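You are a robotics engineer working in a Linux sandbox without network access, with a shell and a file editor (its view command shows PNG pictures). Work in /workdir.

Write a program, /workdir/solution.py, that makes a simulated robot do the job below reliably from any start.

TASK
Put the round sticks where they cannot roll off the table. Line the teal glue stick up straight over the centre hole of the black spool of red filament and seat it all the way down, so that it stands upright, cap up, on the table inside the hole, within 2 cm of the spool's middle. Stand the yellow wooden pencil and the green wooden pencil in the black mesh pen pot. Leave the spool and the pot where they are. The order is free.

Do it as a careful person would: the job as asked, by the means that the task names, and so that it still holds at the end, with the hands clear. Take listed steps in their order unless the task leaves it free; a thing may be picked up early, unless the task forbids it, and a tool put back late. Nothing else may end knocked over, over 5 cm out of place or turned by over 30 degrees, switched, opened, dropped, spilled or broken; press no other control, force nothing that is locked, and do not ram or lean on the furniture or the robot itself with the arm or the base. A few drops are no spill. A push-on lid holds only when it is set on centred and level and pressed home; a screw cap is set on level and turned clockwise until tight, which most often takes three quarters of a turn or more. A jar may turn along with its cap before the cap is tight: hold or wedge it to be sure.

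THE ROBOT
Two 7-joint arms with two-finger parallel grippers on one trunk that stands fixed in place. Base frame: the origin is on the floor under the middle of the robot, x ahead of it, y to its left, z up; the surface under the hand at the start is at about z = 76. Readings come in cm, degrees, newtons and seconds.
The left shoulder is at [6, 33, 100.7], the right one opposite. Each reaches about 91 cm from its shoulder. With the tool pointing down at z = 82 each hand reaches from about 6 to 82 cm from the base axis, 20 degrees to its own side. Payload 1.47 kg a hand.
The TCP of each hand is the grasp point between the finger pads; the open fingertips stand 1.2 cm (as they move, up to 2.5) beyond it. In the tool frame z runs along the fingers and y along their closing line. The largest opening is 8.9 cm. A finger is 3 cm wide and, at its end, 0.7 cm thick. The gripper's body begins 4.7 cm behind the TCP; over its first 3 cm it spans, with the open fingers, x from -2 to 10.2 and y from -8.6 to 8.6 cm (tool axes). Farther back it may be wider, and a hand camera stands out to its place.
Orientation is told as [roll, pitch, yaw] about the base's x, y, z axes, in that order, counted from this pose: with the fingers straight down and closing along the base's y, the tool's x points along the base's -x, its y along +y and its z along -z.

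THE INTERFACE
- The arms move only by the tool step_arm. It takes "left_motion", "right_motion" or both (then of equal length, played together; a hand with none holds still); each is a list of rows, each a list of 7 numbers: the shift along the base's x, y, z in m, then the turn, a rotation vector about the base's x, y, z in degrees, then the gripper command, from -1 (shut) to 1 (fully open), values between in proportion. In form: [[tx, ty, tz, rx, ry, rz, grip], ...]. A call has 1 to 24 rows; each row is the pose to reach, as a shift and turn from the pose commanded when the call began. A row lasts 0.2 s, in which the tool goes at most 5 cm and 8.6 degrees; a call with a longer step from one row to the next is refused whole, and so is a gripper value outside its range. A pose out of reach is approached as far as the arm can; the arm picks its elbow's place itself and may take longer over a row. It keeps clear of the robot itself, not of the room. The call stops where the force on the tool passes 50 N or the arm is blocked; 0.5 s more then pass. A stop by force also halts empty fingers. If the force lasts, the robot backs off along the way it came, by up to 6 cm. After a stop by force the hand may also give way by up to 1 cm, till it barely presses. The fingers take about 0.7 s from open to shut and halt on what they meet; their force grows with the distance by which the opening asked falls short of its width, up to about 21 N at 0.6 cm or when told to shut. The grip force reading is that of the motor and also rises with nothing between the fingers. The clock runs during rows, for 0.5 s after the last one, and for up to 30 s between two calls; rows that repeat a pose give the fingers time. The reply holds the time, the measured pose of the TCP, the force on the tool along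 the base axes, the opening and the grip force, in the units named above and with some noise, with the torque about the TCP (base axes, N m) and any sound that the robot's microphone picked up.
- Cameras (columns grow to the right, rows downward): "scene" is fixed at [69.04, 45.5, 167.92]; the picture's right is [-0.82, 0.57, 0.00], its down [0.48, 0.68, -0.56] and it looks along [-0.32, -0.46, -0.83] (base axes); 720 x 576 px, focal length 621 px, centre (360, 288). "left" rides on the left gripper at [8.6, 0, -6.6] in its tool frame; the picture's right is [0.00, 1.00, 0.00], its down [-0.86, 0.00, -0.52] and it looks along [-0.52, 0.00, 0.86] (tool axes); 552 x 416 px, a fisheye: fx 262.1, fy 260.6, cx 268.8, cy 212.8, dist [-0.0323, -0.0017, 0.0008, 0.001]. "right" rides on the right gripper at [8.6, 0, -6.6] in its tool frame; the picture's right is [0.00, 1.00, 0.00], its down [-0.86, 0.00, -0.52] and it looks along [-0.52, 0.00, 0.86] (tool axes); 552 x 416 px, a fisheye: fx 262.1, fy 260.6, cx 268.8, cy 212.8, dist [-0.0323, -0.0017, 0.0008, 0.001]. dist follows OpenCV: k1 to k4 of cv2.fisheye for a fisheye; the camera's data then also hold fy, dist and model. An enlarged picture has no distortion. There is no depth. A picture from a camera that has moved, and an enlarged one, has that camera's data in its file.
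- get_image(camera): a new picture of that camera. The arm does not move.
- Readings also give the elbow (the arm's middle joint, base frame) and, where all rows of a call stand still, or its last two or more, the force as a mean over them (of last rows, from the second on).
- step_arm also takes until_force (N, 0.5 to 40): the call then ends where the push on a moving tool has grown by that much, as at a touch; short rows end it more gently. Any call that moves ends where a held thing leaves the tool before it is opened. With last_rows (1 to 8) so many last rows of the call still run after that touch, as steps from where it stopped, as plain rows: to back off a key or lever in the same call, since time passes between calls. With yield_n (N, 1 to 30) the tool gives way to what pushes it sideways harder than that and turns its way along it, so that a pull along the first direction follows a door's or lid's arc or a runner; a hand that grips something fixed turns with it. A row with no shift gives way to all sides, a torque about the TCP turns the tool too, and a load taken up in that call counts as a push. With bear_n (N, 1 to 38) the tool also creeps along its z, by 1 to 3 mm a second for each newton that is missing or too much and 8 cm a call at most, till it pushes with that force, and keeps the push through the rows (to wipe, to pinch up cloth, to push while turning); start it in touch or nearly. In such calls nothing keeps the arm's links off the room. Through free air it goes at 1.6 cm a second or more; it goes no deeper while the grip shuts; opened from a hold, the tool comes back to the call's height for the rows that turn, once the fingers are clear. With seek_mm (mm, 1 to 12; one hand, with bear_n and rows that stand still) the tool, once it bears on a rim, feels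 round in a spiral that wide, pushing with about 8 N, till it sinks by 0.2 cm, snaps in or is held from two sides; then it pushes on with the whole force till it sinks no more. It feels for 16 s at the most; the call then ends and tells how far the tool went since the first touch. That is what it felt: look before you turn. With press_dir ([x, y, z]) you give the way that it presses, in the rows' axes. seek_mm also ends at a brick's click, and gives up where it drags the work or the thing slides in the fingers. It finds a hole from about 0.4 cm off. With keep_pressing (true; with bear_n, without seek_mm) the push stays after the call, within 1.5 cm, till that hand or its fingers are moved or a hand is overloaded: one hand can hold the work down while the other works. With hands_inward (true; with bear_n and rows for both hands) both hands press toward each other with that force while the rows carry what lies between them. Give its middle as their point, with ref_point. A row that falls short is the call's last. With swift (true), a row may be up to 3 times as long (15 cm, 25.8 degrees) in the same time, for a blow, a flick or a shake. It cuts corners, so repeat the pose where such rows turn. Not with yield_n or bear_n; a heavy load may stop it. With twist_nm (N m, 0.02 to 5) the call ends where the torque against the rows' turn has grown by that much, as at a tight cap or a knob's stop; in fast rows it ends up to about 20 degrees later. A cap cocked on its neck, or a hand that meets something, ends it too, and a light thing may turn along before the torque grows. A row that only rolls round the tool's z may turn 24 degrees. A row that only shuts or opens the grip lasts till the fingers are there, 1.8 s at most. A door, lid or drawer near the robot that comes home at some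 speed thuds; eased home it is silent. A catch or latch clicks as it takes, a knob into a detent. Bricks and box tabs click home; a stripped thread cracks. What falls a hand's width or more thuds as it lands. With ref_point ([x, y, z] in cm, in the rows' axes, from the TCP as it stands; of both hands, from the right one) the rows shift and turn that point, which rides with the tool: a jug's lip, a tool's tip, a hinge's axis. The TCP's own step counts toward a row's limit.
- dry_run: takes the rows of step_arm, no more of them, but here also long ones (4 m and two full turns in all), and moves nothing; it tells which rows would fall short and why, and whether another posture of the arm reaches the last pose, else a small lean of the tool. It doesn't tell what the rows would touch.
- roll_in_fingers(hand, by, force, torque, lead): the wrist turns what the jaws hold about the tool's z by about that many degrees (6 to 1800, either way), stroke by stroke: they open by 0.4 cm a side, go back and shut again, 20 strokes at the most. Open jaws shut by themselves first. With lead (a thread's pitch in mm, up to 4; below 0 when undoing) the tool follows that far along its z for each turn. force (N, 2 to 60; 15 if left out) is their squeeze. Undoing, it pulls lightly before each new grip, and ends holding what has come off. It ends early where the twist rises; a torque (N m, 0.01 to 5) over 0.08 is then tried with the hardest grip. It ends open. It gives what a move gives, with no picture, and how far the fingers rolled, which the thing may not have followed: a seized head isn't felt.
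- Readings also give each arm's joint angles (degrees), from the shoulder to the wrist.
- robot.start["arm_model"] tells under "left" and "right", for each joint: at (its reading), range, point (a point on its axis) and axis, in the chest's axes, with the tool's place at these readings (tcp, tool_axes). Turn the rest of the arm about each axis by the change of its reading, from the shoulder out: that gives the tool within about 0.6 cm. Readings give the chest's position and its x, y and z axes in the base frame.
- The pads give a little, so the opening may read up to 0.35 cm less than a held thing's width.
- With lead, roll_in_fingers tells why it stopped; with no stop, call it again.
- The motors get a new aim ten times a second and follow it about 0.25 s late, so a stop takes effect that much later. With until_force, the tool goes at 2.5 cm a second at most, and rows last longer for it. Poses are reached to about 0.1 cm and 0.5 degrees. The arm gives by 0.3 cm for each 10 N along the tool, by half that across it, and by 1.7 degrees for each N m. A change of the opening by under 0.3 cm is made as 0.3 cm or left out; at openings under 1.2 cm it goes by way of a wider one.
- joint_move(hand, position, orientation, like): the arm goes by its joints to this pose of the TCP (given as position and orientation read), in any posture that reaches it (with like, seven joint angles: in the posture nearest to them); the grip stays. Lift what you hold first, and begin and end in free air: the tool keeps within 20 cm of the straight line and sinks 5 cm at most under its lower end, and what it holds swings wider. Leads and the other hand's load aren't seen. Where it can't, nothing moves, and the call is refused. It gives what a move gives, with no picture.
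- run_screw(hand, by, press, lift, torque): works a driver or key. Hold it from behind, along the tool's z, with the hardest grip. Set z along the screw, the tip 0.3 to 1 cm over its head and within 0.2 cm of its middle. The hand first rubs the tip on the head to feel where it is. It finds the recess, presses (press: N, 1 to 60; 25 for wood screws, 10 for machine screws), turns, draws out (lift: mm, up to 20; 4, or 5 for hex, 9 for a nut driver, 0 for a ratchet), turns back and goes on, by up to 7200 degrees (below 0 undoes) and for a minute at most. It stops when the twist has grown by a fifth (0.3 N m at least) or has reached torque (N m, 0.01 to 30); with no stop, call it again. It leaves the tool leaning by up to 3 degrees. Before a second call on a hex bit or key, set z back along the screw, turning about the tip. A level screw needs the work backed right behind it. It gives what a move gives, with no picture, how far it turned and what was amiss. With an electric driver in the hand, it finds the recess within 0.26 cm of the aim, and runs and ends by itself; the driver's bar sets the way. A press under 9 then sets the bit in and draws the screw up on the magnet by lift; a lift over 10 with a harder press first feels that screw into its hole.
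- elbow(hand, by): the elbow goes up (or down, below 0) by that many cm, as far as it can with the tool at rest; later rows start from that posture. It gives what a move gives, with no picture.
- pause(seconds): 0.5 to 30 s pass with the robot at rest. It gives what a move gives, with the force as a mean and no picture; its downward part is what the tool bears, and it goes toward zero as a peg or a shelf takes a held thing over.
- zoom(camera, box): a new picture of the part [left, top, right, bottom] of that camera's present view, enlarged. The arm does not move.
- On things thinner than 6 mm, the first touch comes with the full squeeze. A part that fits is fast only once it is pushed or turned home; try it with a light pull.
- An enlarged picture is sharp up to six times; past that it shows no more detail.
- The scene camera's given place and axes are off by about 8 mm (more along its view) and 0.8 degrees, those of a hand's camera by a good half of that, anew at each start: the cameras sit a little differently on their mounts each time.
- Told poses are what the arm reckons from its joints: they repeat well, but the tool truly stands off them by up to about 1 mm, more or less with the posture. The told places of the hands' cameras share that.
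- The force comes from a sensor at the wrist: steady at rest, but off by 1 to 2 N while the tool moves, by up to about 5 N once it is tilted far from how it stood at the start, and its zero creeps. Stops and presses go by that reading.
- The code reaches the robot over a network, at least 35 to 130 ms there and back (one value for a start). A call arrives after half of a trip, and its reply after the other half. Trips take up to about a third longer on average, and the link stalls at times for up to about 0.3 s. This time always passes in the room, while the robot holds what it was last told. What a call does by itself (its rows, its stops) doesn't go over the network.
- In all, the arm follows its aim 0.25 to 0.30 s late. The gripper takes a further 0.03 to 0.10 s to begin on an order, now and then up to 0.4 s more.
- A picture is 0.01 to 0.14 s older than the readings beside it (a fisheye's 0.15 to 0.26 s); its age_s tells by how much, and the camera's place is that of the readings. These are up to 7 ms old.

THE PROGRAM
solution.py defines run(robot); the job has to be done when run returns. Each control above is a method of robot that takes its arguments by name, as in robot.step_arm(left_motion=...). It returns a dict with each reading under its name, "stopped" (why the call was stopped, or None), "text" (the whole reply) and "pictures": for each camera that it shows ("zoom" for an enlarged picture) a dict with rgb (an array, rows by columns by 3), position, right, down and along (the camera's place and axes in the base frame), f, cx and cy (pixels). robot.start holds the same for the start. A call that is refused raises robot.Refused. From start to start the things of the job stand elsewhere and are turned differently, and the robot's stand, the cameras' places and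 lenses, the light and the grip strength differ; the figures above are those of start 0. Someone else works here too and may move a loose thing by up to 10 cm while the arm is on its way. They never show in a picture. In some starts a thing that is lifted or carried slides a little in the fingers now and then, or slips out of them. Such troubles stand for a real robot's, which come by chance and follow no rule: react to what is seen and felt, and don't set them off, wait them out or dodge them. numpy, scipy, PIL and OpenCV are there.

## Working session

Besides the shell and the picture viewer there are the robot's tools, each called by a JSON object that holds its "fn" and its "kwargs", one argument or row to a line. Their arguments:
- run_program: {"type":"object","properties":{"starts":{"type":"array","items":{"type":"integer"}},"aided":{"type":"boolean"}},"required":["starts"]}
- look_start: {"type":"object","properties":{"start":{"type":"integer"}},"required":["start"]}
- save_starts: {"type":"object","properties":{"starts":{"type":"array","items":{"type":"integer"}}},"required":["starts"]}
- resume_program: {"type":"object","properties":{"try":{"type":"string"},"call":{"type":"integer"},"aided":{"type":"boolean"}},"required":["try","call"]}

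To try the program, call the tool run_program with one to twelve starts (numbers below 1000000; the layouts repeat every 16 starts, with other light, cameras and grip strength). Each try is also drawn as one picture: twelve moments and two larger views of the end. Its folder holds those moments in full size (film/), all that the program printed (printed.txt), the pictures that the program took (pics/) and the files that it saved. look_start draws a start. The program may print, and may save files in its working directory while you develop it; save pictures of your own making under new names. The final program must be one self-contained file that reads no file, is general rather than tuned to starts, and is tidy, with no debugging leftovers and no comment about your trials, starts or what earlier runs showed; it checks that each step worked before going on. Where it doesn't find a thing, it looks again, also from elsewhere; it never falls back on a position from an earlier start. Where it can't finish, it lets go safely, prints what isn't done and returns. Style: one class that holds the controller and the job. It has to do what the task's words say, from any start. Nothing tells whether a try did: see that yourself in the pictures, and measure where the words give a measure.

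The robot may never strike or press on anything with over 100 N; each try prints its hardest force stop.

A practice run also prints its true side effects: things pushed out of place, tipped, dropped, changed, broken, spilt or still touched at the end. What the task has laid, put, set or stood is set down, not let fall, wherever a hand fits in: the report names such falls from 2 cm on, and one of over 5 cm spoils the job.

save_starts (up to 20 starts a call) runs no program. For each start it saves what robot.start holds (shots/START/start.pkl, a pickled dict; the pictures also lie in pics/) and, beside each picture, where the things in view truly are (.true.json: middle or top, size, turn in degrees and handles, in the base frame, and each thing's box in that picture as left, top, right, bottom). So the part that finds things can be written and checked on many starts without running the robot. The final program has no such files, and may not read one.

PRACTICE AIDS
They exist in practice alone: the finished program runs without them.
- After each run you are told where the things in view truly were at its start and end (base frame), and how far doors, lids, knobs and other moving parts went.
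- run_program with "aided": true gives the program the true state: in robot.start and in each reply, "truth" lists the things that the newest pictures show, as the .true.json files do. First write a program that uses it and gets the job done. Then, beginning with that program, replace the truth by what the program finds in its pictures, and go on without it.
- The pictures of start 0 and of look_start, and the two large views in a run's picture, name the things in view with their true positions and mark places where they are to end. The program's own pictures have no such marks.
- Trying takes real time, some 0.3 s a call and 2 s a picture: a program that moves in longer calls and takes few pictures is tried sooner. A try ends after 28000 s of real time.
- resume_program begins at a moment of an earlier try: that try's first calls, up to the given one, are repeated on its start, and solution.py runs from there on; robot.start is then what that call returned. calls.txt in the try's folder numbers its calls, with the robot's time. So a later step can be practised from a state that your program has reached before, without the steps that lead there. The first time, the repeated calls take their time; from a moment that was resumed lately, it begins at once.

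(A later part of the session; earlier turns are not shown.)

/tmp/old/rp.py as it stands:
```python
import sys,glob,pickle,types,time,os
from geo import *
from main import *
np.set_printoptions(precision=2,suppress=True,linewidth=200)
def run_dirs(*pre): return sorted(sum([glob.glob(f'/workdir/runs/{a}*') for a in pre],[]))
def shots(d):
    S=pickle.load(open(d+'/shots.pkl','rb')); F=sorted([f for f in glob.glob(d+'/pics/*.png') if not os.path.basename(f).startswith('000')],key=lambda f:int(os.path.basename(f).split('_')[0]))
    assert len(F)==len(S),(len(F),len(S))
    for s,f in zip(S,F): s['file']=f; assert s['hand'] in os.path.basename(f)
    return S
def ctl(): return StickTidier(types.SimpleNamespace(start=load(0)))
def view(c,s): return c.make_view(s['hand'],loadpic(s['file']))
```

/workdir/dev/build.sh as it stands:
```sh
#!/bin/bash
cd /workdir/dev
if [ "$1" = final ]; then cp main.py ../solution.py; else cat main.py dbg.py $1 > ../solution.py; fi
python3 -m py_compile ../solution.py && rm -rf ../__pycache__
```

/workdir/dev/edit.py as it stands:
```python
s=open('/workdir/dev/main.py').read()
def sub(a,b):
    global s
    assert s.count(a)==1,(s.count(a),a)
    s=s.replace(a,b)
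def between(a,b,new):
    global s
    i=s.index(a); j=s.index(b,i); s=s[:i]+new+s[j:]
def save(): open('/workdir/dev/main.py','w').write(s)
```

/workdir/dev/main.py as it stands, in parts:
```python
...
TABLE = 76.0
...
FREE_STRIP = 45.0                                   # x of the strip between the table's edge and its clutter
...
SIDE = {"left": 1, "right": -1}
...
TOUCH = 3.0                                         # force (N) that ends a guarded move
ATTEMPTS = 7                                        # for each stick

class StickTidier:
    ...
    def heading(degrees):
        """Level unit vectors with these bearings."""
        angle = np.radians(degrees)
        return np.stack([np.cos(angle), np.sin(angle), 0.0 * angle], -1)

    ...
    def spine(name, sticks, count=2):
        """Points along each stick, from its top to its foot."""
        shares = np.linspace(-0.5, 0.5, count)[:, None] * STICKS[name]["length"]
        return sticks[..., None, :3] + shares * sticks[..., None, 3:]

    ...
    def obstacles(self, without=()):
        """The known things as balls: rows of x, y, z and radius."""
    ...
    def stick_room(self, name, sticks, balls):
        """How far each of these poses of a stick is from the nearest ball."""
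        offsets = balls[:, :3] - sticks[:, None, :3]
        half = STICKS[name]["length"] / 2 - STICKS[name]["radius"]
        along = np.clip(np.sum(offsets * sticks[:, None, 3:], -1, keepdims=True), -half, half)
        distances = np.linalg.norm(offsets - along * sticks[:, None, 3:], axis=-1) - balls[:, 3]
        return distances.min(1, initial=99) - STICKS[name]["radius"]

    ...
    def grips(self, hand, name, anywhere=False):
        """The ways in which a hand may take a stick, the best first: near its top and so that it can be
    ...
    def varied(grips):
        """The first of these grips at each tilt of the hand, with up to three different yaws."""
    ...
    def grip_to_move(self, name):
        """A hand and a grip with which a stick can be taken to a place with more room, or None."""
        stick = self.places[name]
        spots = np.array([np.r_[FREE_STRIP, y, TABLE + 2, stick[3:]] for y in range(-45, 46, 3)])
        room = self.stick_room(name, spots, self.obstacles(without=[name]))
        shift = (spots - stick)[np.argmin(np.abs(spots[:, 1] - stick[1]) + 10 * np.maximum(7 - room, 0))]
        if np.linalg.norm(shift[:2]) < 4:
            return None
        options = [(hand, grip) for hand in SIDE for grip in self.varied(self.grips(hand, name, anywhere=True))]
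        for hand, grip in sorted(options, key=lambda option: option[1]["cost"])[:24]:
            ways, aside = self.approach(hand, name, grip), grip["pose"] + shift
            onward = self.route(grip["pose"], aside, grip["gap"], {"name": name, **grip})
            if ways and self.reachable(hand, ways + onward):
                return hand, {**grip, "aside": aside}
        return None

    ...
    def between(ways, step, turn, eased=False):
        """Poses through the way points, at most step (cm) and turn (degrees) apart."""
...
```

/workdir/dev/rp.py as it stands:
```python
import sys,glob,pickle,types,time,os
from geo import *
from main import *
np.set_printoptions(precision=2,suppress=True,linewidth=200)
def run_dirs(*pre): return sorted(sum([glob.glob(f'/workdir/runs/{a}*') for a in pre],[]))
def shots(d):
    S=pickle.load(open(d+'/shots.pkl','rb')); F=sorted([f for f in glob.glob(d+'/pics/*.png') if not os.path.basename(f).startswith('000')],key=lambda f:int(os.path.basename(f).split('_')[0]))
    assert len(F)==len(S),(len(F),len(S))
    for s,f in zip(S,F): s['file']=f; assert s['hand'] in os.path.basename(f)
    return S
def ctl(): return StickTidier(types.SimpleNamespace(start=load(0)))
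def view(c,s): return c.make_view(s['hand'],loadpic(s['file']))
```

```bash
cd /workdir/dev; grep -n -B22 -A14 "no room or reach" ../runs/027_start10/log.txt | cut -c1-260 | head -70
```

```text
1-[3 18] cal left [ 0.02 -0.54 -0.64  0.19  0.2  -0.07]
2-[6 32] cal right [-0.17 -0.29 -0.36  0.71 -0.23 -0.44]
3-[8 32]   obs spo[54.1 12.5] r55 .64/.41 e[-0.1 -0.02] | pot[68.1 1.8] r68 .24/.45 e[-0.2 0. ] | glu[49.2 35.4 80.9 -1. ] r45 .89/.90 e[0.06 0.04 0.05] dz9.7/9.7 | yel[42.4 8.9 76.4 0. ] r51 .86/.71 e[a0.57 l0.08 z-0.02 y0.3] | gre[54.6 -37.2 76.4 0. ] r51 .4
4-[10 46]   obs spo= .22/.40 | pot[68.3 1.8] r69 .00/.52 e[0.01 -0.04] | glu[49. 35.3 80.9 -1. ] r24 .98/.82 e[-0.1 -0.14 0.05] dz9.7/9.7 | yel= .00/.72 | gre[54.7 -37.2 76.4 0. ] r51 .00/.86 e[a-0.46 l0.03 z-0.02 y-0.3]
5-[12 50]   obs glu[49. 35.1 80.9 -1. ] r18 .98/.82 e[-0.11 -0.26 0.05] dz9.7/9.7
6-[14 54]   obs glu[49.1 35.3 80.9 -1. ] r15 .04/.84 e[0.01 -0.1 0.05] dz9.8/9.7
7-[14 58]  shut 2.48
8-[14 61] TEST drop [50.1 40.7 84.7 14.1 10.9 48.5]
9-[16 70]   obs spo[54.1 12.5] r55 .64/.40 e[-0.14 -0. ] | pot[68. 1.8] r68 .23/.41 e[-0.28 -0.02] | glu[52.9 42.5 77.2 0. ] r51 .94/.72 e[0.01 0.01 -0.08] dz2.4/3.1 MOVED11.9 | yel[42.4 8.8 76.4 0. ] r51 .83/.68 e[a0.54 l0.10 z-0.02 y0.1] | gre[54.6 -37.2 76.
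10-[16 70] GRIP glue stick left [ 55.1  43.2  78.7   0.  -20.  196.6] hold 2.9 gap 4.6 cost 7.6 
11-[18 86]   obs spo[54.3 12.5] r40 .60/.42 e[0.07 0.01] | pot[68.3 1.7] r69 .00/.53 e[0. -0.06] | glu[52.9 42.5 77.2 0. ] r21 .06/.70 e[0.01 -0.04 -0.08] dz2.4/3.1 | yel[42.6 9.2 76.4 0. ] r47 .78/.79 e[a0.95 l-0.02 z-0.02 y0.6] | gre[54.7 -37.2 76.4 0. ] r51
12-[20 91]   obs glu[52.8 42.4 77.2 0. ] r17 .98/.66 e[-0.05 -0.06 -0.08] dz2.4/3.1
13-[22 94]   obs glu[52.9 42.4 77.2 0. ] r15 .94/.20 e[0.01 -0.09 -0.08] dz2.4/3.1
14-[22 98]  touch z78.69 goal 78.09 F [-0.3, -0.5, 0.7] J [16, 40, -34, 98, 23, 70, -10]
15-[22 99]  shut 2.48
16-[24 100]   obs spo= .07/.43 | pot[68.3 1.8] r69 .00/.53 e[0.02 -0.04] | yel[42.6 9.2 76.4 0. ] r45 .56/.77 e[a0.92 l0.04 z-0.02 y0.4] | gre[54.7 -37.2 76.4 0. ] r51 .00/.86 e[a-0.47 l0.02 z-0.02 y-0.4]
17-[24 100]  held [0.17 1.65] slant 70.5 was [-1.71  2.32] 70.5 z81 e[1.78 0.5  1.97] dz2.5/2.4 SLID
18-[24 100]  seat None
19-[24 100] SETDOWN [ 55.2  43.2  78.8   0.1 -19.5 197.8]
20-[24 103] STOP stopped in row 3 (left hand): the held thing left the tool; the comman [[55.15, 43.08, 86.23], [0.1, -19.6, -162.3], 0.0]
21:[24 118] TROUBLE glue stick the hand has no room or reach at the spool
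22-[26 118]   obs spo= .54/.46 | pot[68.1 1.8] r68 .22/.45 e[-0.21 -0.02] | glu[52.8 42.2 77.2 0. ] r51 .89/.80 e[0.04 -0.35 0.02] dz2.4/2.4 MOVED7.7 | yel[42.4 8.9 76.4 0. ] r51 .84/.68 e[a0.56 l0.09 z-0.02 y0.3] | gre[54.7 -37.2 76.4 0. ] r51 .43/.86 e[a-0.4
23-[26 118] GRIP glue stick left [ 55.   43.1  78.8   0.  -20.  204.1] hold 2.9 gap 3.5 cost 9.6 
24-[28 134]   obs spo[54.3 12.6] r41 .59/.43 e[0.08 0.06] | pot[68.4 1.7] r69 .24/.53 e[0.05 -0.06] | glu[52.8 42.6 77.2 0. ] r22 .05/.72 e[-0.05 0.09 0.02] dz2.4/2.4 | yel[42.6 9.2 76.4 0. ] r48 .75/.80 e[a0.99 l-0.02 z-0.02 y0.2] | gre[54.7 -37.2 76.4 0. ] r
25-[30 139]   obs glu[52.8 42.6 77.2 0. ] r17 .99/.70 e[-0. 0.07 0.02] dz2.4/2.4
26-[32 142]   obs glu[52.8 42.6 77.2 0. ] r15 .97/.29 e[-0.01 0.09 0.02] dz2.4/2.4
27-[32 145]  touch z78.81 goal 78.20 F [0.0, -0.5, 0.9] J [13, 39, -32, 98, 21, 70, -9]
28-[32 146]  shut 2.48
29-[34 147]   obs spo= .12/.44 | pot[68.3 1.8] r69 .00/.53 e[0.01 -0.04] | yel[42.6 9.3 76.4 0. ] r44 .64/.79 e[a1.07 l0.00 z-0.02 y0.3] | gre[54.7 -37.2 76.4 0. ] r51 .00/.86 e[a-0.46 l0.02 z-0.02 y-0.4]
30-[34 147]  held [-1.58  2.31] slant 70.2 was [-1.67  2.35] 70.2 z81 e[ 0.1   0.01 -0.01] dz2.5/2.4 
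31-[34 147]  seat (array([ 52.7,  12.1,  83.1,   0. ,  70.2, 197.1]), 4.0)
32-[36 154]   obs spo= .16/.41 | pot[67.9 2. ] r33 .53/.26 e[-0.42 0.16] | yel= .00/.78 | gre[54.7 -37.2 76.4 0. ] r51 .00/.86 e[a-0.46 l0.03 z-0.02 y-0.3]
33-[36 154]  held [-1.67  2.35] slant 70.2 was [-1.58  2.31] 70.2 z90 e[ 0.03 -0.03  0.06] dz9.7/9.8 
34-[36 160]  touch z83.25 goal 81.32 F [0.2, 0.4, 0.3] J [52, 20, -10, 137, -109, 57, 158]
35-[38 160]   obs spo[54.1 12.5] r19 .50/.21 e[-0.07 0.02]
36-[40 168]   obs spo= .63/.41 | pot= .42/.25 | glu[54.2 12.7 80.9 -1. ] r32 .74/.80 e[-0.17 0.07 0.05] dz9.7/9.7 IN | yel[42.5 8.9 76.4 0. ] r38 .91/.75 e[a0.62 l0.01 z-0.02 y0.3] | gre[54.7 -37.3 76.4 0. ] r51 .81/.84 e[a-0.45 l-0.05 z-0.02 y0.2]
37-[42 181]   obs spo= .58/.42 | pot= .31/.26 | glu= .75/.80 | yel= .70/.75 | gre[54.6 -37.2 76.4 0. ] r51 .45/.86 e[a-0.47 l0.07 z-0.02 y-0.2]
38:[42 181] RESULT True [52.9 42.5 77.2 -1.  -0.3  0. ] ['e hand has no room or reach at the spool', 'ok']
39-[44 193]   obs spo= .40/.42 | pot[68. 1.8] r35 .58/.39 e[-0.32 -0.04] | glu[54.3 12.6 80.9 -1. ] r25 .94/.85 e[-0.09 -0.03 0.05] dz9.7/9.7 | yel[42.3 8.7 76.4 0. ] r28 .92/.68 e[a0.43 l0.09 z-0.02 y0.4] | gre[54.7 -37.2 76.4 0. ] r51 .00/.86 e[a-0.45 l0.03 
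40-[46 198]   obs glu[54.2 12.5 80.9 -1. ] r19 .99/.80 e[-0.22 -0.12 0.05] dz9.7/9.7
41-[48 202]   obs glu[54.2 12.5 80.9 -1. ] r16 .02/.80 e[-0.21 -0.15 0.05] dz9.7/9.7
42-[48 206]  shut 2.48
43-[48 211] TEST drop [66.1 21.1 85.5  9.1 17.2 24.9]
44-[48 217] SHORT left hand out of reach, approached as far as the arm can: row 2 (row 2: joint 1 at its end (1 is at the shoulder); short by 2.1 cm and 0.0 degrees)
45-[50 221]   obs spo= .58/.41 | pot= .27/.39 | glu[68.1 21.2 77.2 0. ] r60 .91/.59 e[0.02 0.02 -0.08] dz2.4/2.9 MOVED11.3 | yel= .83/.66 | gre[54.6 -37.2 76.4 0. ] r51 .44/.87 e[a-0.47 l0.06 z-0.02 y-0.1]
46-[50 221]   dry left hand would fall short: row 4, 5, 6 (row 4: joint 1 at its end (1 is at the shoulder); short by 4.1 cm and 17.0 degrees; no clear posture reaches the last pose from h
47-[50 221]   dry left hand would fall short: row 2, 3, 4 (row 2: joint 1 at its end (1 is at the shoulder); short by 12.1 cm and 16.0 degrees; no clear posture reaches the last pose from 
48-[50 221]   dry left hand would fall short: row 6, 7, 8, 9 (row 6: the arm is stretched; short by 1.1 cm and 12.0 degrees; no clear posture reaches the last pose from here)
49-[50 228]   dry right hand would fall short: row 4, 5, 6 (row 4: the arm is stretched; short by 22.1 cm and 62.0 degrees; no clear posture reaches the last pose from here)
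50-[50 228]   dry right hand would fall short: row 2, 3, 4 (row 2: the arm is stretched; short by 26.4 cm and 20.0 degrees; no clear posture reaches the last pose from here)
51-[50 230]   dry left hand would fall short: row 4, 5, 6 (row 4: joint 1 at its end (1 is at the shoulder); short by 4.2 cm and 18.0 degrees; no clear posture reaches the last pose from h
52-[50 230]   dry left hand would fall short: row 2, 3, 4 (row 2: the arm is stretched; short by 12.3 cm and 15.0 degrees; no clear posture reaches the last pose from here)
```

```bash
cd /workdir/dev; grep -n "GRIP\|TROUBLE\|RESULT\|touch\|shut\|SETDOWN\|TEST" ../runs/027_start1/log.txt | cut -c1-200 | tail -42
```

```text
44:[50 187] TEST drop [54.3 25.4 85.5 18.   4.1 29.7]
46:[52 196] GRIP glue stick left [ 55.3  24.   78.8   0.  -20.  127.6] hold 2.9 gap 3.5 cost 10.2 
50:[58 219]  touch z78.84 goal 78.20 F [-0.5, 0.0, 1.2] J [48, 38, -38, 104, 12, 62, -47]
51:[58 220]  shut 2.48
57:[62 235]  touch z82.95 goal 81.39 F [-1.7, -1.1, -1.2] J [40, 26, -31, 134, 144, 56, -154]
61:[68 252] RESULT True [53.8 25.9 77.2 -0.6  0.8  0. ] ['ok']
66:[76 276]  shut 2.45
67:[76 282] TEST drop [ 52.3  45.1  85.7 -12.3  12.1  16.3]
70:[78 296] GRIP glue stick left [ 56.4  49.2  78.7   0.  -20.  248.6] hold 2.9 gap 4.6 cost 7.9 
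72:[80 330] TROUBLE glue stick it is not where it was seen before
74:[82 330] GRIP glue stick left [ 56.1  49.2  78.7   0.  -20.  233. ] hold 2.9 gap 4.6 cost 8.2 
78:[88 355]  touch z80.24 goal 78.09 F [-0.4, -0.3, 0.9] J [-8, 37, -18, 94, 22, 71, 18]
79:[88 370] TROUBLE glue stick the fingers cannot get far enough round it
81:[90 370] GRIP glue stick left [ 56.1  49.2  78.8   0.  -20.  233.4] hold 2.9 gap 3.5 cost 11.2 
85:[96 396]  touch z79.44 goal 78.20 F [-0.6, -0.7, 1.3] J [-9, 37, -16, 94, 20, 69, 19]
86:[96 412] TROUBLE glue stick the fingers cannot get far enough round it
88:[98 412] GRIP glue stick left [54.8 47.3 78.4  0.   0.  53.5] hold 4.85 gap 3.5 cost -1.1 ASIDE
92:[104 430]  touch z79.52 goal 77.83 F [-0.4, 0.1, 0.7] J [29, 32, -48, 118, 33, 45, -167]
93:[104 436] TROUBLE glue stick the fingers cannot get far enough round it
95:[106 436] GRIP glue stick left [ 54.7  47.4  78.4   0.    0.  232.8] hold 4.85 gap 3.5 cost 0.1 ASIDE
99:[112 462]  touch z79.48 goal 77.83 F [-0.4, 0.1, 0.6] J [-3, 22, -14, 120, 9, 39, 31]
100:[112 477] TROUBLE glue stick the fingers cannot get far enough round it
102:[114 477] GRIP glue stick left [53.5 45.6 78.4  0.   0.  54.1] hold 6.789999999999999 gap 3.5 cost 2.2 ASIDE
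106:[120 495]  touch z78.49 goal 77.83 F [-0.4, -0.1, 0.9] J [32, 31, -48, 121, 34, 42, -166]
107:[120 496]  shut 2.48
108:[120 496] SETDOWN [43.9 43.4 79.2  0.   0.  54.1]
111:[122 506] GRIP glue stick left [ 49.9  48.4  78.8   0.  -20.  235.8] hold 2.9 gap 3.5 cost 5.9 
115:[128 532]  touch z78.83 goal 78.20 F [-0.4, -0.7, 1.8] J [-5, 28, -20, 111, 22, 62, 17]
116:[128 533]  shut 2.48
122:[132 548]  touch z83.11 goal 81.19 F [-1.7, 0.4, -1.7] J [28, 22, -2, 132, -143, 48, 165]
126:[138 568] RESULT True [55.5 47.  77.2 -0.4 -0.9  0. ] ['it is not where it was seen before', 'e fingers cannot get far enough round it', 'e fingers cannot get far enough round it', 'e fingers cann
131:[146 590]  shut 2.45
132:[146 596] TEST drop [ 42.8  47.3  85.4 -19.  -11.8  20.3]
134:[148 605] GRIP glue stick left [ 40.7  48.5  78.7   0.  -20.  320.1] hold 2.9 gap 4.6 cost 6.2 
138:[154 636]  touch z78.73 goal 78.09 F [-0.5, -0.7, 0.9] J [-26, 3, -2, 150, 44, 27, 72]
139:[154 638]  shut 2.45
144:[156 661] TROUBLE glue stick stopped in row 6 (left hand): the held thing left the tool; the commanded pose is now the measured one
146:[158 661] GRIP glue stick left [ 41.9  46.3  78.7   0.  -20.  312.2] hold 2.9 gap 4.6 cost 6.2 
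150:[164 692]  touch z78.74 goal 78.09 F [-1.0, -0.5, 1.2] J [-20, 4, -5, 149, 43, 29, 68]
151:[164 694]  shut 2.48
157:[168 710]  touch z83.13 goal 81.13 F [-1.8, 0.2, -2.2] J [7, 23, 19, 134, -144, 53, 158]
161:[174 730] RESULT True [42.5 47.  77.2  0.8 -0.6  0. ] ['e commanded pose is now the measured one', 'ok']
```

```bash
cd /workdir/dev; cp main.py main_v6.py; cat > e_tmp.py <<'E'
from edit import *
between('''        stick = self.places[name]
        spots = np.array([np.r_[FREE_STRIP''','''        options = [(hand, grip) for hand in SIDE for grip in self.varied(self.grips(hand, name, anywhere=True))]''','''        stick, balls = self.places[name], self.obstacles(without=[name])
        height = TABLE + 2 + stick[2] - self.spine(name, stick)[:, 2].min()
        spots = np.array([np.r_[FREE_STRIP, y, height, stick[3:]] for y in range(-45, 46, 3)])
        past_top = spots - np.r_[10 * stick[3:], 0, 0, 0]
        room = np.minimum(self.stick_room(name, spots, balls), self.stick_room(name, past_top, balls) + 2)
        ways = np.linalg.norm((spots - stick)[:, :2], axis=1)
        shift = (spots - stick)[np.argmin(ways + 10 * np.maximum(7 - room, 0) + 100 * (ways < 12))]
''')
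sub('''        ways = np.linalg.norm((spots - stick)[:, :2], axis=1)
        shift = (spots - stick)[np.argmin(ways + 10 * np.maximum(7 - room, 0) + 100 * (ways < 12))]
''','''        apart = np.linalg.norm((spots - stick)[:, :2], axis=1)
        shift = (spots - stick)[np.argmin(apart + 10 * np.maximum(7 - room, 0) + 100 * (apart < 12))]
''')
sub('ATTEMPTS = 7                                        # for each stick','ATTEMPTS = 10                                       # for each stick')
save()
E
python3 e_tmp.py; grep -n "def grip_to_move" -A18 main.py
cat > v_tmp.py <<'E'
from rp import *
import time
c=ctl()
G='glue stick'
rng=np.random.default_rng(0)
sp=[(56.5,7.6),(62.1,15.3),(53.3,34.9),(58.9,12.4),(57,25.4),(54.4,5.3),(64.6,8.6),(46.2,10.8),(54.2,12.5)]
bad=0
for i in range(300):
    s=np.r_[sp[i%9],76]
    pot=np.array([rng.uniform(50,66),rng.uniform(-30,-5),76])
    ax=c.heading(rng.uniform(0,360))
    stick=np.r_[s[:2]+c.heading(rng.uniform(0,360))[:2]*rng.uniform(9,14),77.22,ax]
    c.places={'spool':s,'pot':pot,G:stick}
    for n in ('yellow pencil','green pencil'):
        c.places[n]=np.r_[rng.uniform(40,56),rng.uniform(-40,20),76.4,c.heading(rng.uniform(0,360))]
    name=G; balls=c.obstacles(without=[name])
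    height = TABLE + 2 + stick[2] - c.spine(name, stick)[:, 2].min()
    spots = np.array([np.r_[FREE_STRIP, y, height, stick[3:]] for y in range(-45, 46, 3)])
    past_top = spots - np.r_[10 * stick[3:], 0, 0, 0]
    room = np.minimum(c.stick_room(name, spots, balls), c.stick_room(name, past_top, balls) + 2)
    apart = np.linalg.norm((spots - stick)[:, :2], axis=1)
    spot = spots[np.argmin(apart + 10 * np.maximum(7 - room, 0) + 100 * (apart < 12))].copy(); spot[2]=77.22
    c.places[G]=spot
    g=[len(c.grips(h,G)) for h in SIDE]
    if not any(g): bad+=1; print(stick,spot,g)
print(bad)
E
python3 v_tmp.py
```

```text
764:    def grip_to_move(self, name):
765-        """A hand and a grip with which a stick can be taken to a place with more room, or None."""
766-        stick, balls = self.places[name], self.obstacles(without=[name])
767-        height = TABLE + 2 + stick[2] - self.spine(name, stick)[:, 2].min()
768-        spots = np.array([np.r_[FREE_STRIP, y, height, stick[3:]] for y in range(-45, 46, 3)])
769-        past_top = spots - np.r_[10 * stick[3:], 0, 0, 0]
770-        room = np.minimum(self.stick_room(name, spots, balls), self.stick_room(name, past_top, balls) + 2)
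771-        apart = np.linalg.norm((spots - stick)[:, :2], axis=1)
772-        shift = (spots - stick)[np.argmin(apart + 10 * np.maximum(7 - room, 0) + 100 * (apart < 12))]
773-        options = [(hand, grip) for hand in SIDE for grip in self.varied(self.grips(hand, name, anywhere=True))]
774-        for hand, grip in sorted(options, key=lambda option: option[1]["cost"])[:24]:
775-            ways, aside = self.approach(hand, name, grip), grip["pose"] + shift
776-            onward = self.route(grip["pose"], aside, grip["gap"], {"name": name, **grip})
777-            if ways and self.reachable(hand, ways + onward):
778-                return hand, {**grip, "aside": aside}
779-        return None
780-
781-    def choose_grip(self, name):
782-        """A hand and a grip for a stick. One that can't be put in from where it is, or that has given
0
```

```bash
cd /workdir/dev; awk 'length>120' main.py; ./build.sh final; cmp main.py ../solution.py && echo same; python3 -m pyflakes main.py 2>&1 | head
```

```text
same
python3.13: No module named pyflakes
```

{"fn": "run_program", "kwargs": {
  "starts": [112,113,114,115,116,117,118,119,120,121,122,123]
}}

```text
start 112: the program ran to its end; ended at 228 s after 149 calls; force stops 0; side effects: none; picture: runs/028_start112/film.png
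truly, at the start (base frame, cm): glue stick middle [39.6, 13.2, 80.8], turned 163.0 degrees; table near end top [55.0, -2.0, 76.0], turned -90.0 degrees; pencil middle [48.1, 29.0, 76.4], turned -6.0 degrees; pen pot middle [57.3, -23.2, 80.9], turned -143.0 degrees; pencil middle [54.5, -40.1, 76.4], turned -42.0 degrees; filament spool middle [56.5, 7.6, 78.2], turned -90.0 degrees
truly, at the end (base frame, cm): glue stick middle [56.4, 7.8, 80.8], turned 166.0 degrees; table near end top [55.0, -2.0, 76.0], turned -90.0 degrees; pencil middle [59.1, -23.0, 83.6], turned 151.0 degrees; pen pot middle [57.3, -23.2, 80.9], turned -143.0 degrees; pencil middle [58.8, -23.8, 83.6], turned -27.0 degrees
truly, parts that move: parts scale tare button slides from 0 (shut) to 2 (open) mm: -0 at the start, -0 to -0 on the way, -0 at the end; printer switch turns from -12 (shut) to 12 (open) degrees: -12 at the start, -12 to -12 on the way, -12 at the end; print key slides from 0 (shut) to 2 (open) mm: -0 at the start, -0 to -0 on the way, -0 at the end; bed carriage slides from 0 (shut) to 130 (open) mm: 0 at the start, 0 to 0 on the way, 0 at the end; printer stop key slides from 0 (shut) to 2 (open) mm: -0 at the start, -0 to -0 on the way, -0 at the end; print head slides from -60 (shut) to 60 (open) mm: 0 at the start, 0 to 0 on the way, 0 at the end; filament dryer switch turns from -12 (shut) to 12 (open) degrees: -12 at the start, -12 to -12 on the way, -12 at the end; filament dryer lid turns from 0 (shut) to 105 (open) degrees: -0 at the start, -0 to -0 on the way, -0 at the end

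start 113: the program ran to its end; ended at 282 s after 173 calls; force stops 0; side effects: none; picture: runs/028_start113/film.png
truly, at the start (base frame, cm): glue stick middle [36.0, 42.4, 80.8], turned -55.0 degrees; table near end top [50.0, 3.0, 76.0], turned -90.0 degrees; pencil middle [38.6, 16.1, 76.4], turned 20.0 degrees; pen pot middle [36.7, -6.4, 80.9], turned 36.0 degrees; pencil middle [44.3, -46.4, 76.4], turned -18.0 degrees; filament spool middle [62.1, 15.3, 78.2], turned -90.0 degrees; parts scale tare button middle [59.4, 33.5, 77.9], slid to -0.0 (shut 0.0, open 0.2); parts scale middle [68.0, 39.0, 76.9], turned -90.0 degrees
truly, at the end (base frame, cm): glue stick middle [62.0, 15.0, 80.8], turned -49.0 degrees; table near end top [50.0, 3.0, 76.0], turned -90.0 degrees; pencil middle [38.2, -7.1, 83.6], turned -19.0 degrees; pen pot middle [36.7, -6.4, 80.9], turned 36.0 degrees; pencil middle [38.7, -6.0, 83.8], turned -27.0 degrees; parts scale tare button middle [59.4, 33.5, 77.9], slid to -0.0 (shut 0.0, open 0.2)
truly, parts that move: parts scale tare button slides from 0 (shut) to 2 (open) mm: -0 at the start, -0 to -0 on the way, -0 at the end; bed carriage slides from 0 (shut) to 130 (open) mm: 0 at the start, 0 to 0 on the way, 0 at the end; print key slides from 0 (shut) to 2 (open) mm: -0 at the start, -0 to -0 on the way, -0 at the end; printer stop key slides from 0 (shut) to 2 (open) mm: -0 at the start, -0 to -0 on the way, -0 at the end; print head slides from -60 (shut) to 60 (open) mm: 0 at the start, 0 to 0 on the way, 0 at the end; printer switch turns from -12 (shut) to 12 (open) degrees: -12 at the start, -12 to -12 on the way, -12 at the end; front left charger contact slides from 0 (shut) to 3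 (open) mm: -0 at the start, -0 to -0 on the way, -0 at the end; rear left charger contact slides from 0 (shut) to 3 (open) mm: -0 at the start, -0 to -0 on the way, -0 at the end
The green pencil: it is not where it was seen before

start 114: the program ran to its end; ended at 292 s after 180 calls; force stops 0; side effects: none; picture: runs/028_start114/film.png
truly, at the start (base frame, cm): glue stick middle [57.5, 51.2, 80.8], turned -62.0 degrees; table near end top [55.0, 3.0, 76.0], turned -90.0 degrees; pencil middle [43.1, -0.6, 76.4], turned -173.0 degrees; pen pot middle [45.0, 15.0, 80.9], turned -45.0 degrees; pencil middle [54.2, -35.4, 76.4], turned -70.0 degrees; printed bearing block middle [70.0, -6.0, 77.1], turned -90.0 degrees
truly, at the end (base frame, cm): glue stick middle [53.4, 35.0, 80.8], turned -59.0 degrees; table near end top [55.0, 3.0, 76.0], turned -90.0 degrees; pencil middle [46.2, 16.0, 83.5], turned -128.0 degrees; pen pot middle [45.1, 14.9, 80.9], turned -45.0 degrees; pencil middle [45.4, 16.7, 83.6], turned -132.0 degrees; filament spool middle [53.3, 34.9, 78.2], turned -90.0 degrees
truly, parts that move: parts scale tare button slides from 0 (shut) to 2 (open) mm: -0 at the start, -0 to -0 on the way, -0 at the end; servo tester knob turns from -80 (shut) to 80 (open) degrees: -0 at the start, -0 to -0 on the way, -0 at the end; front right charger contact slides from 0 (shut) to 3 (open) mm: -0 at the start, -0 to -0 on the way, -0 at the end; servo tester switch turns from -12 (shut) to 12 (open) degrees: -12 at the start, -12 to -12 on the way, -12 at the end; servo horn turns from -88 (shut) to 88 (open) degrees: -0 at the start, -0 to -0 on the way, -0 at the end; front left charger contact slides from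 0 (shut) to 3 (open) mm: -0 at the start, -0 to -0 on the way, -0 at the end; rear left charger contact slides from 0 (shut) to 3 (open) mm: -0 at the start, -0 to -0 on the way, -0 at the end; printer switch turns from -12 (shut) to 12 (open) degrees: -12 at the start, -12 to -12 on the way, -12 at the end
The yellow pencil: it is not where it was seen before

start 115: the program ran to its end; ended at 313 s after 202 calls; force stops 0; side effects: none; picture: runs/028_start115/film.png
truly, at the start (base frame, cm): glue stick middle [47.7, 34.9, 80.8], turned -105.0 degrees; table near end top [50.0, 8.0, 76.0], turned -90.0 degrees; pencil middle [42.3, 17.4, 76.4], turned -164.0 degrees; pen pot middle [47.5, -21.0, 80.9], turned 6.0 degrees; pencil middle [37.2, -0.9, 76.4], turned 32.0 degrees; filament spool middle [58.9, 12.4, 78.2], turned -90.0 degrees; printed bearing block middle [65.0, -1.0, 77.1], turned -90.0 degrees; sanding block middle [64.0, -17.0, 77.5], turned -90.0 degrees
truly, at the end (base frame, cm): glue stick middle [58.9, 12.2, 80.8], turned -115.0 degrees; table near end top [50.0, 8.0, 76.0], turned -90.0 degrees; pencil middle [48.3, -22.4, 83.5], turned 135.0 degrees; pen pot middle [47.5, -21.0, 80.9], turned 6.0 degrees; pencil middle [48.9, -21.7, 83.5], turned 136.0 degrees; parts scale tare button middle [59.4, 38.5, 77.9], slid to -0.0 (shut 0.0, open 0.2); filament spool middle [58.9, 12.4, 78.2], turned -90.0 degrees
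truly, parts that move: parts scale tare button slides from 0 (shut) to 2 (open) mm: -0 at the start, -0 to -0 on the way, -0 at the end; printer switch turns from -12 (shut) to 12 (open) degrees: -12 at the start, -12 to -12 on the way, -12 at the end; front left charger contact slides from 0 (shut) to 3 (open) mm: -0 at the start, -0 to -0 on the way, -0 at the end; rear left charger contact slides from 0 (shut) to 3 (open) mm: -0 at the start, -0 to -0 on the way, -0 at the end; bed carriage slides from 0 (shut) to 130 (open) mm: 0 at the start, 0 to 0 on the way, 0 at the end; printer stop key slides from 0 (shut) to 2 (open) mm: -0 at the start, -0 to -0 on the way, -0 at the end; print head slides from -60 (shut) to 60 (open) mm: 0 at the start, 0 to 0 on the way, 0 at the end; printer gantry slides from 0 (shut) to 135 (open) mm: 0 at the start, 0 to 0 on the way, 0 at the end
The yellow pencil: stopped in row 17 (left hand): the held thing left the tool; the commanded pose is now the measured one
The yellow pencil: it is not where it was seen before

start 116: the program ran to its end; ended at 347 s after 202 calls; force stops 0; side effects: none; picture: runs/028_start116/film.png
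truly, at the start (base frame, cm): glue stick middle [55.5, 36.6, 80.8], turned -62.0 degrees; table near end top [60.0, -2.0, 76.0], turned -90.0 degrees; pencil middle [49.8, -2.5, 76.4], turned 97.0 degrees; pen pot middle [61.3, 9.1, 80.9], turned -111.0 degrees; pencil middle [61.0, -47.4, 76.4], turned 28.0 degrees; filament spool middle [57.0, 25.4, 78.2], turned -90.0 degrees; parts scale tare button middle [69.4, 28.5, 77.9], slid to -0.0 (shut 0.0, open 0.2)
truly, at the end (base frame, cm): glue stick middle [57.1, 25.5, 80.8], turned -64.0 degrees; table near end top [60.0, -2.0, 76.0], turned -90.0 degrees; pencil middle [62.5, 10.3, 83.6], turned 37.0 degrees; pen pot middle [61.3, 9.1, 80.9], turned -111.0 degrees; pencil middle [63.0, 9.4, 83.6], turned -141.0 degrees; filament spool middle [57.0, 25.4, 78.2], turned -90.0 degrees
truly, parts that move: parts scale tare button slides from 0 (shut) to 2 (open) mm: -0 at the start, -0 to -0 on the way, -0 at the end; printer switch turns from -12 (shut) to 12 (open) degrees: -12 at the start, -12 to -12 on the way, -12 at the end; front left charger contact slides from 0 (shut) to 3 (open) mm: -0 at the start, -0 to -0 on the way, -0 at the end; servo tester switch turns from -12 (shut) to 12 (open) degrees: -12 at the start, -12 to -12 on the way, -12 at the end; servo horn turns from -88 (shut) to 88 (open) degrees: -0 at the start, -0 to -0 on the way, -0 at the end; front right charger contact slides from 0 (shut) to 3 (open) mm: -0 at the start, -0 to -0 on the way, -0 at the end; rear left charger contact slides from 0 (shut) to 3 (open) mm: -0 at the start, -0 to -0 on the way, -0 at the end; print key slides from 0 (shut) to 2 (open) mm: -0 at the start, -0 to -0 on the way, -0 at the end
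The green pencil: stopped in row 19 (right hand): the held thing left the tool; the commanded pose is now the measured one

start 117: the program ran to its end; ended at 282 s after 179 calls; force stops 0; side effects: none; picture: runs/028_start117/film.png
truly, at the start (base frame, cm): glue stick middle [44.7, 2.2, 80.8], turned -171.0 degrees; table near end top [50.0, -2.0, 76.0], turned -90.0 degrees; pencil middle [36.8, 7.7, 76.4], turned -93.0 degrees; pen pot middle [52.0, -27.9, 80.9], turned 101.0 degrees; pencil middle [41.4, -35.3, 76.4], turned 60.0 degrees; sanding block middle [64.0, -27.0, 77.5], turned -90.0 degrees
truly, at the end (base frame, cm): glue stick middle [54.5, 5.3, 80.8], turned -152.0 degrees; table near end top [50.0, -2.0, 76.0], turned -90.0 degrees; pencil middle [52.3, -29.6, 83.6], turned 129.0 degrees; pen pot middle [52.0, -27.9, 80.9], turned 101.0 degrees; pencil middle [53.0, -29.0, 83.5], turned 131.0 degrees; parts scale tare button middle [59.4, 28.5, 77.9], slid to -0.0 (shut 0.0, open 0.2)
truly, parts that move: parts scale tare button slides from 0 (shut) to 2 (open) mm: -0 at the start, -0 to -0 on the way, -0 at the end; print key slides from 0 (shut) to 2 (open) mm: -0 at the start, -0 to -0 on the way, -0 at the end; printer stop key slides from 0 (shut) to 2 (open) mm: -0 at the start, -0 to -0 on the way, -0 at the end; bed carriage slides from 0 (shut) to 130 (open) mm: 0 at the start, 0 to 0 on the way, 0 at the end; printer switch turns from -12 (shut) to 12 (open) degrees: -12 at the start, -12 to -12 on the way, -12 at the end; print head slides from -60 (shut) to 60 (open) mm: 0 at the start, 0 to 0 on the way, 0 at the end; front left charger contact slides from 0 (shut) to 3 (open) mm: -0 at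 the start, -0 to -0 on the way, -0 at the end; printer gantry slides from 0 (shut) to 135 (open) mm: 0 at the start, 0 to 0 on the way, 0 at the end
The yellow pencil: stopped in row 14 (left hand): the held thing left the tool; the commanded pose is now the measured one

start 118: the program ran to its end; ended at 219 s after 143 calls; force stops 0; side effects: none; picture: runs/028_start118/film.png
truly, at the start (base frame, cm): glue stick middle [46.4, 20.3, 80.8], turned -149.0 degrees; table near end top [60.0, -2.0, 76.0], turned -90.0 degrees; pencil middle [46.7, -7.4, 76.4], turned -76.0 degrees; pen pot middle [60.9, -20.4, 80.9], turned -46.0 degrees; pencil middle [70.1, -39.9, 76.4], turned 143.0 degrees
truly, at the end (base frame, cm): glue stick middle [64.7, 8.6, 80.8], turned -144.0 degrees; table near end top [60.0, -2.0, 76.0], turned -90.0 degrees; pencil middle [61.9, -19.2, 83.5], turned -143.0 degrees; pen pot middle [60.9, -20.4, 80.9], turned -46.0 degrees; pencil middle [62.6, -19.9, 83.7], turned 41.0 degrees
truly, parts that move: print key slides from 0 (shut) to 2 (open) mm: -0 at the start, -0 to -0 on the way, -0 at the end; printer stop key slides from 0 (shut) to 2 (open) mm: -0 at the start, -0 to -0 on the way, -0 at the end; filament dryer switch turns from -12 (shut) to 12 (open) degrees: -12 at the start, -12 to -12 on the way, -12 at the end; printer switch turns from -12 (shut) to 12 (open) degrees: -12 at the start, -12 to -12 on the way, -12 at the end; parts scale tare button slides from 0 (shut) to 2 (open) mm: -0 at the start, -0 to -0 on the way, -0 at the end; bed carriage slides from 0 (shut) to 130 (open) mm: 0 at the start, 0 to 0 on the way, 0 at the end; print head slides from -60 (shut) to 60 (open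) mm: 0 at the start, 0 to 0 on the way, 0 at the end; front left charger contact slides from 0 (shut) to 3 (open) mm: -0 at the start, -0 to -0 on the way, -0 at the end

start 119: the program ran to its end; ended at 244 s after 159 calls; force stops 0; side effects: none; picture: runs/028_start119/film.png
truly, at the start (base frame, cm): glue stick middle [52.7, 36.1, 80.8], turned 100.0 degrees; table near end top [55.0, 8.0, 76.0], turned -90.0 degrees; pencil middle [60.7, 29.2, 76.4], turned 9.0 degrees; pen pot middle [44.6, 0.2, 80.9], turned 131.0 degrees; pencil middle [55.6, -35.6, 76.4], turned -156.0 degrees; filament spool middle [64.1, 18.9, 78.2], turned -90.0 degrees; parts scale tare button middle [64.4, 38.5, 77.9], slid to -0.0 (shut 0.0, open 0.2); printed bearing block middle [70.0, -1.0, 77.1], turned -90.0 degrees; sanding block middle [69.0, -17.0, 77.5], turned -90.0 degrees
truly, at the end (base frame, cm): glue stick middle [64.1, 19.0, 80.8], turned 103.0 degrees; table near end top [55.0, 8.0, 76.0], turned -90.0 degrees; pencil middle [45.1, -1.2, 83.5], turned 101.0 degrees; pen pot middle [44.6, 0.2, 80.9], turned 131.0 degrees; pencil middle [46.1, 1.2, 83.6], turned 178.0 degrees
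truly, parts that move: parts scale tare button slides from 0 (shut) to 2 (open) mm: -0 at the start, -0 to -0 on the way, -0 at the end; printer switch turns from -12 (shut) to 12 (open) degrees: -12 at the start, -12 to -12 on the way, -12 at the end; front left charger contact slides from 0 (shut) to 3 (open) mm: -0 at the start, -0 to -0 on the way, -0 at the end; rear left charger contact slides from 0 (shut) to 3 (open) mm: -0 at the start, -0 to -0 on the way, -0 at the end; front right charger contact slides from 0 (shut) to 3 (open) mm: -0 at the start, -0 to -0 on the way, -0 at the end; bed carriage slides from 0 (shut) to 130 (open) mm: 0 at the start, 0 to 0 on the way, 0 at the end; print head slides from -60 (shut) to 60 (open) mm: 0 at the start, 0 to 0 on the way, 0 at the end; printer gantry slides from 0 (shut) to 135 (open) mm: 0 at the start, 0 to 0 on the way, 0 at the end
The green pencil: it is not where it was seen before

start 120: the program ran to its end; ended at 232 s after 146 calls; force stops 0; side effects: none; picture: runs/028_start120/film.png
truly, at the start (base frame, cm): glue stick middle [45.5, 34.7, 80.8], turned -138.0 degrees; table near end top [55.0, 3.0, 76.0], turned -90.0 degrees; pencil middle [45.8, 6.8, 76.4], turned -163.0 degrees; pen pot middle [52.9, -6.4, 80.9], turned 40.0 degrees; pencil middle [55.4, -18.6, 76.4], turned -151.0 degrees
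truly, at the end (base frame, cm): glue stick middle [61.5, 21.6, 80.8], turned -132.0 degrees; table near end top [55.0, 3.0, 76.0], turned -90.0 degrees; pencil middle [54.5, -6.8, 83.5], turned -169.0 degrees; pen pot middle [52.8, -6.5, 80.9], turned 41.0 degrees; pencil middle [54.3, -6.0, 83.5], turned -168.0 degrees; filament spool middle [61.5, 21.5, 78.2], turned -90.0 degrees
truly, parts that move: parts scale tare button slides from 0 (shut) to 2 (open) mm: -0 at the start, -0 to -0 on the way, -0 at the end; front left charger contact slides from 0 (shut) to 3 (open) mm: -0 at the start, -0 to -0 on the way, -0 at the end; front right charger contact slides from 0 (shut) to 3 (open) mm: -0 at the start, -0 to -0 on the way, -0 at the end; rear right charger contact slides from 0 (shut) to 3 (open) mm: -0 at the start, -0 to -0 on the way, -0 at the end; rear left charger contact slides from 0 (shut) to 3 (open) mm: -0 at the start, -0 to -0 on the way, -0 at the end; bed carriage slides from 0 (shut) to 130 (open) mm: 0 at the start, 0 to 0 on the way, 0 at the end; printer switch turns from -12 (shut) to 12 (open) degrees: -12 at the start, -12 to -12 on the way, -12 at the end; print key slides from 0 (shut) to 2 (open) mm: -0 at the start, -0 to -0 on the way, -0 at the end

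start 121: the program ran to its end; ended at 228 s after 152 calls; force stops 0; side effects: none; picture: runs/028_start121/film.png
truly, at the start (base frame, cm): glue stick middle [39.6, 35.4, 80.8], turned -14.0 degrees; table near end top [50.0, -2.0, 76.0], turned -90.0 degrees; pencil middle [41.1, 22.3, 76.4], turned 50.0 degrees; pen pot middle [49.7, -9.0, 80.9], turned 151.0 degrees; pencil middle [45.8, -45.2, 76.4], turned 75.0 degrees; parts scale tare button middle [59.4, 28.5, 77.9], slid to -0.0 (shut 0.0, open 0.2); filament spool middle [59.8, 5.1, 78.2], turned -90.0 degrees; parts scale middle [68.0, 34.0, 76.9], turned -90.0 degrees
truly, at the end (base frame, cm): glue stick middle [59.7, 5.3, 80.8], turned -6.0 degrees; table near end top [50.0, -2.0, 76.0], turned -90.0 degrees; pencil middle [51.0, -9.9, 83.5], turned 138.0 degrees; pen pot middle [49.7, -9.0, 80.9], turned 151.0 degrees; pencil middle [50.3, -11.0, 83.8], turned -34.0 degrees; parts scale tare button middle [59.4, 28.5, 77.9], slid to -0.0 (shut 0.0, open 0.2)
truly, parts that move: parts scale tare button slides from 0 (shut) to 2 (open) mm: -0 at the start, -0 to -0 on the way, -0 at the end; printer switch turns from -12 (shut) to 12 (open) degrees: -12 at the start, -12 to -12 on the way, -12 at the end; bed carriage slides from 0 (shut) to 130 (open) mm: 0 at the start, 0 to 0 on the way, 0 at the end; print key slides from 0 (shut) to 2 (open) mm: -0 at the start, -0 to -0 on the way, -0 at the end; printer stop key slides from 0 (shut) to 2 (open) mm: -0 at the start, -0 to -0 on the way, -0 at the end; front right charger contact slides from 0 (shut) to 3 (open) mm: -0 at the start, -0 to -0 on the way, -0 at the end; print head slides from -60 (shut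) to 60 (open) mm: 0 at the start, 0 to 0 on the way, 0 at the end; printer gantry slides from 0 (shut) to 135 (open) mm: 0 at the start, 0 to 0 on the way, 0 at the end

start 122: the program ran to its end; ended at 229 s after 148 calls; force stops 0; side effects: none; picture: runs/028_start122/film.png
truly, at the start (base frame, cm): glue stick middle [49.1, 35.4, 80.8], turned -47.0 degrees; table near end top [55.0, -2.0, 76.0], turned -90.0 degrees; pencil middle [42.3, 8.3, 76.4], turned 71.0 degrees; pen pot middle [68.3, 1.8, 80.9], turned 43.0 degrees; pencil middle [55.0, -36.9, 76.4], turned -132.0 degrees; filament spool middle [54.2, 12.5, 78.2], turned -90.0 degrees
truly, at the end (base frame, cm): glue stick middle [54.1, 12.8, 80.8], turned -53.0 degrees; table near end top [55.0, -2.0, 76.0], turned -90.0 degrees; pencil middle [69.8, 2.0, 83.5], turned 175.0 degrees; pen pot middle [68.3, 1.8, 80.9], turned 43.0 degrees; pencil middle [70.0, 0.5, 83.8], turned 5.0 degrees; filament spool middle [54.2, 12.5, 78.2], turned -90.0 degrees
truly, parts that move: parts scale tare button slides from 0 (shut) to 2 (open) mm: -0 at the start, -0 to -0 on the way, -0 at the end; front right charger contact slides from 0 (shut) to 3 (open) mm: -0 at the start, -0 to -0 on the way, -0 at the end; front left charger contact slides from 0 (shut) to 3 (open) mm: -0 at the start, -0 to -0 on the way, -0 at the end; printer switch turns from -12 (shut) to 12 (open) degrees: -12 at the start, -12 to -12 on the way, -12 at the end; print key slides from 0 (shut) to 2 (open) mm: -0 at the start, -0 to -0 on the way, -0 at the end; bed carriage slides from 0 (shut) to 130 (open) mm: 0 at the start, 0 to 0 on the way, 0 at the end; printer stop key slides from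 0 (shut) to 2 (open) mm: -0 at the start, -0 to -0 on the way, -0 at the end; print head slides from -60 (shut) to 60 (open) mm: 0 at the start, 0 to 0 on the way, 0 at the end

start 123: the program ran to its end; ended at 225 s after 144 calls; force stops 0; side effects: none; picture: runs/028_start123/film.png
truly, at the start (base frame, cm): glue stick middle [58.1, 28.5, 80.8], turned 149.0 degrees; table near end top [55.0, 3.0, 76.0], turned -90.0 degrees; pencil middle [49.9, 4.2, 76.4], turned 163.0 degrees; pen pot middle [58.3, -20.5, 80.9], turned -157.0 degrees; pencil middle [41.8, -33.4, 76.4], turned 99.0 degrees
truly, at the end (base frame, cm): glue stick middle [60.0, 16.8, 80.8], turned 157.0 degrees; table near end top [55.0, 3.0, 76.0], turned -90.0 degrees; pencil middle [59.0, -22.1, 83.6], turned 145.0 degrees; pen pot middle [58.3, -20.5, 80.9], turned -157.0 degrees; pencil middle [59.4, -19.4, 83.6], turned 53.0 degrees; filament spool middle [60.3, 16.9, 78.2], turned -90.0 degrees
truly, parts that move: parts scale tare button slides from 0 (shut) to 2 (open) mm: -0 at the start, -0 to -0 on the way, -0 at the end; printer switch turns from -12 (shut) to 12 (open) degrees: -12 at the start, -12 to -12 on the way, -12 at the end; front left charger contact slides from 0 (shut) to 3 (open) mm: -0 at the start, -0 to -0 on the way, -0 at the end; rear left charger contact slides from 0 (shut) to 3 (open) mm: -0 at the start, -0 to -0 on the way, -0 at the end; servo horn turns from -88 (shut) to 88 (open) degrees: -0 at the start, -0 to -0 on the way, -0 at the end; bed carriage slides from 0 (shut) to 130 (open) mm: 0 at the start, 0 to 0 on the way, 0 at the end; print head slides from -60 (shut) to 60 (open) mm: 0 at the start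, 0 to 0 on the way, 0 at the end; printer gantry slides from 0 (shut) to 135 (open) mm: 0 at the start, 0 to 0 on the way, 0 at the end
```

View /workdir/runs/028_start115/film.png

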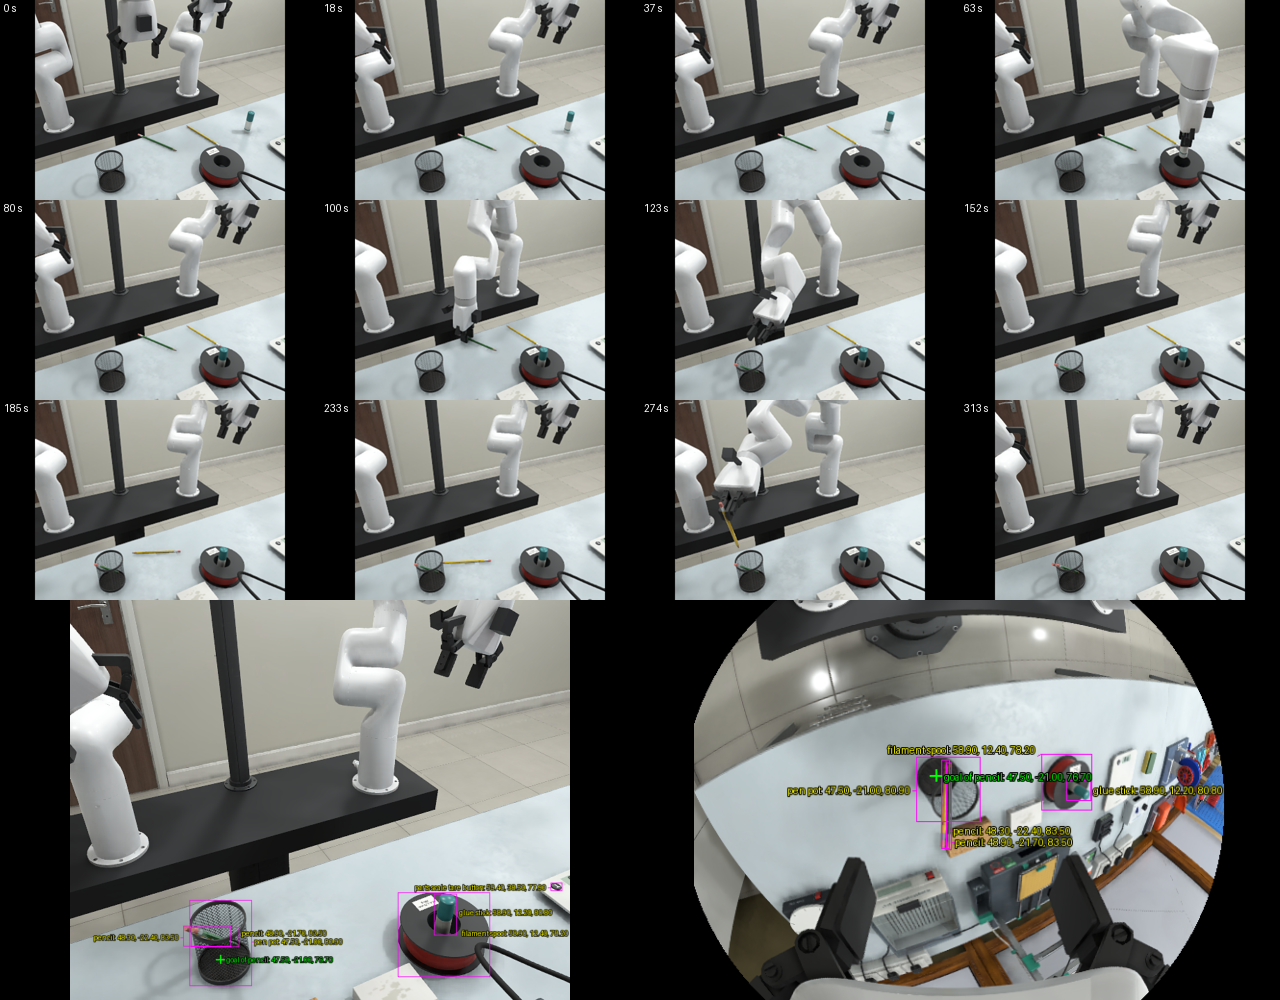

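```bash
cd /workdir/runs; ls 028_start115 028_start115/film; cat ../dev/mont.py
```

```text
028_start115:
calls.txt
film
film.png
pics
printed.txt
solution.py

028_start115/film:
00_0s.png
01_18s.png
02_37s.png
03_63s.png
04_80s.png
05_100s.png
06_123s.png
07_152s.png
08_185s.png
09_233s.png
10_274s.png
11_313s.png
import sys
from PIL import Image
def mont(files,out,cols=2,scale=1.0):
    ims=[Image.open(f).convert('RGB') if isinstance(f,str) else Image.fromarray(f) for f in files]
    ims=[i.resize((int(i.width*scale),int(i.height*scale)),Image.LANCZOS) for i in ims]
    w=max(i.width for i in ims); h=max(i.height for i in ims)
    M=Image.new('RGB',(w*cols,h*((len(ims)+cols-1)//cols)))
    for k,i in enumerate(ims): M.paste(i,((k%cols)*w,(k//cols)*h))
    M.save(out)
if __name__=='__main__':
    mont(sys.argv[4:],sys.argv[1],int(sys.argv[2]),float(sys.argv[3]))
```

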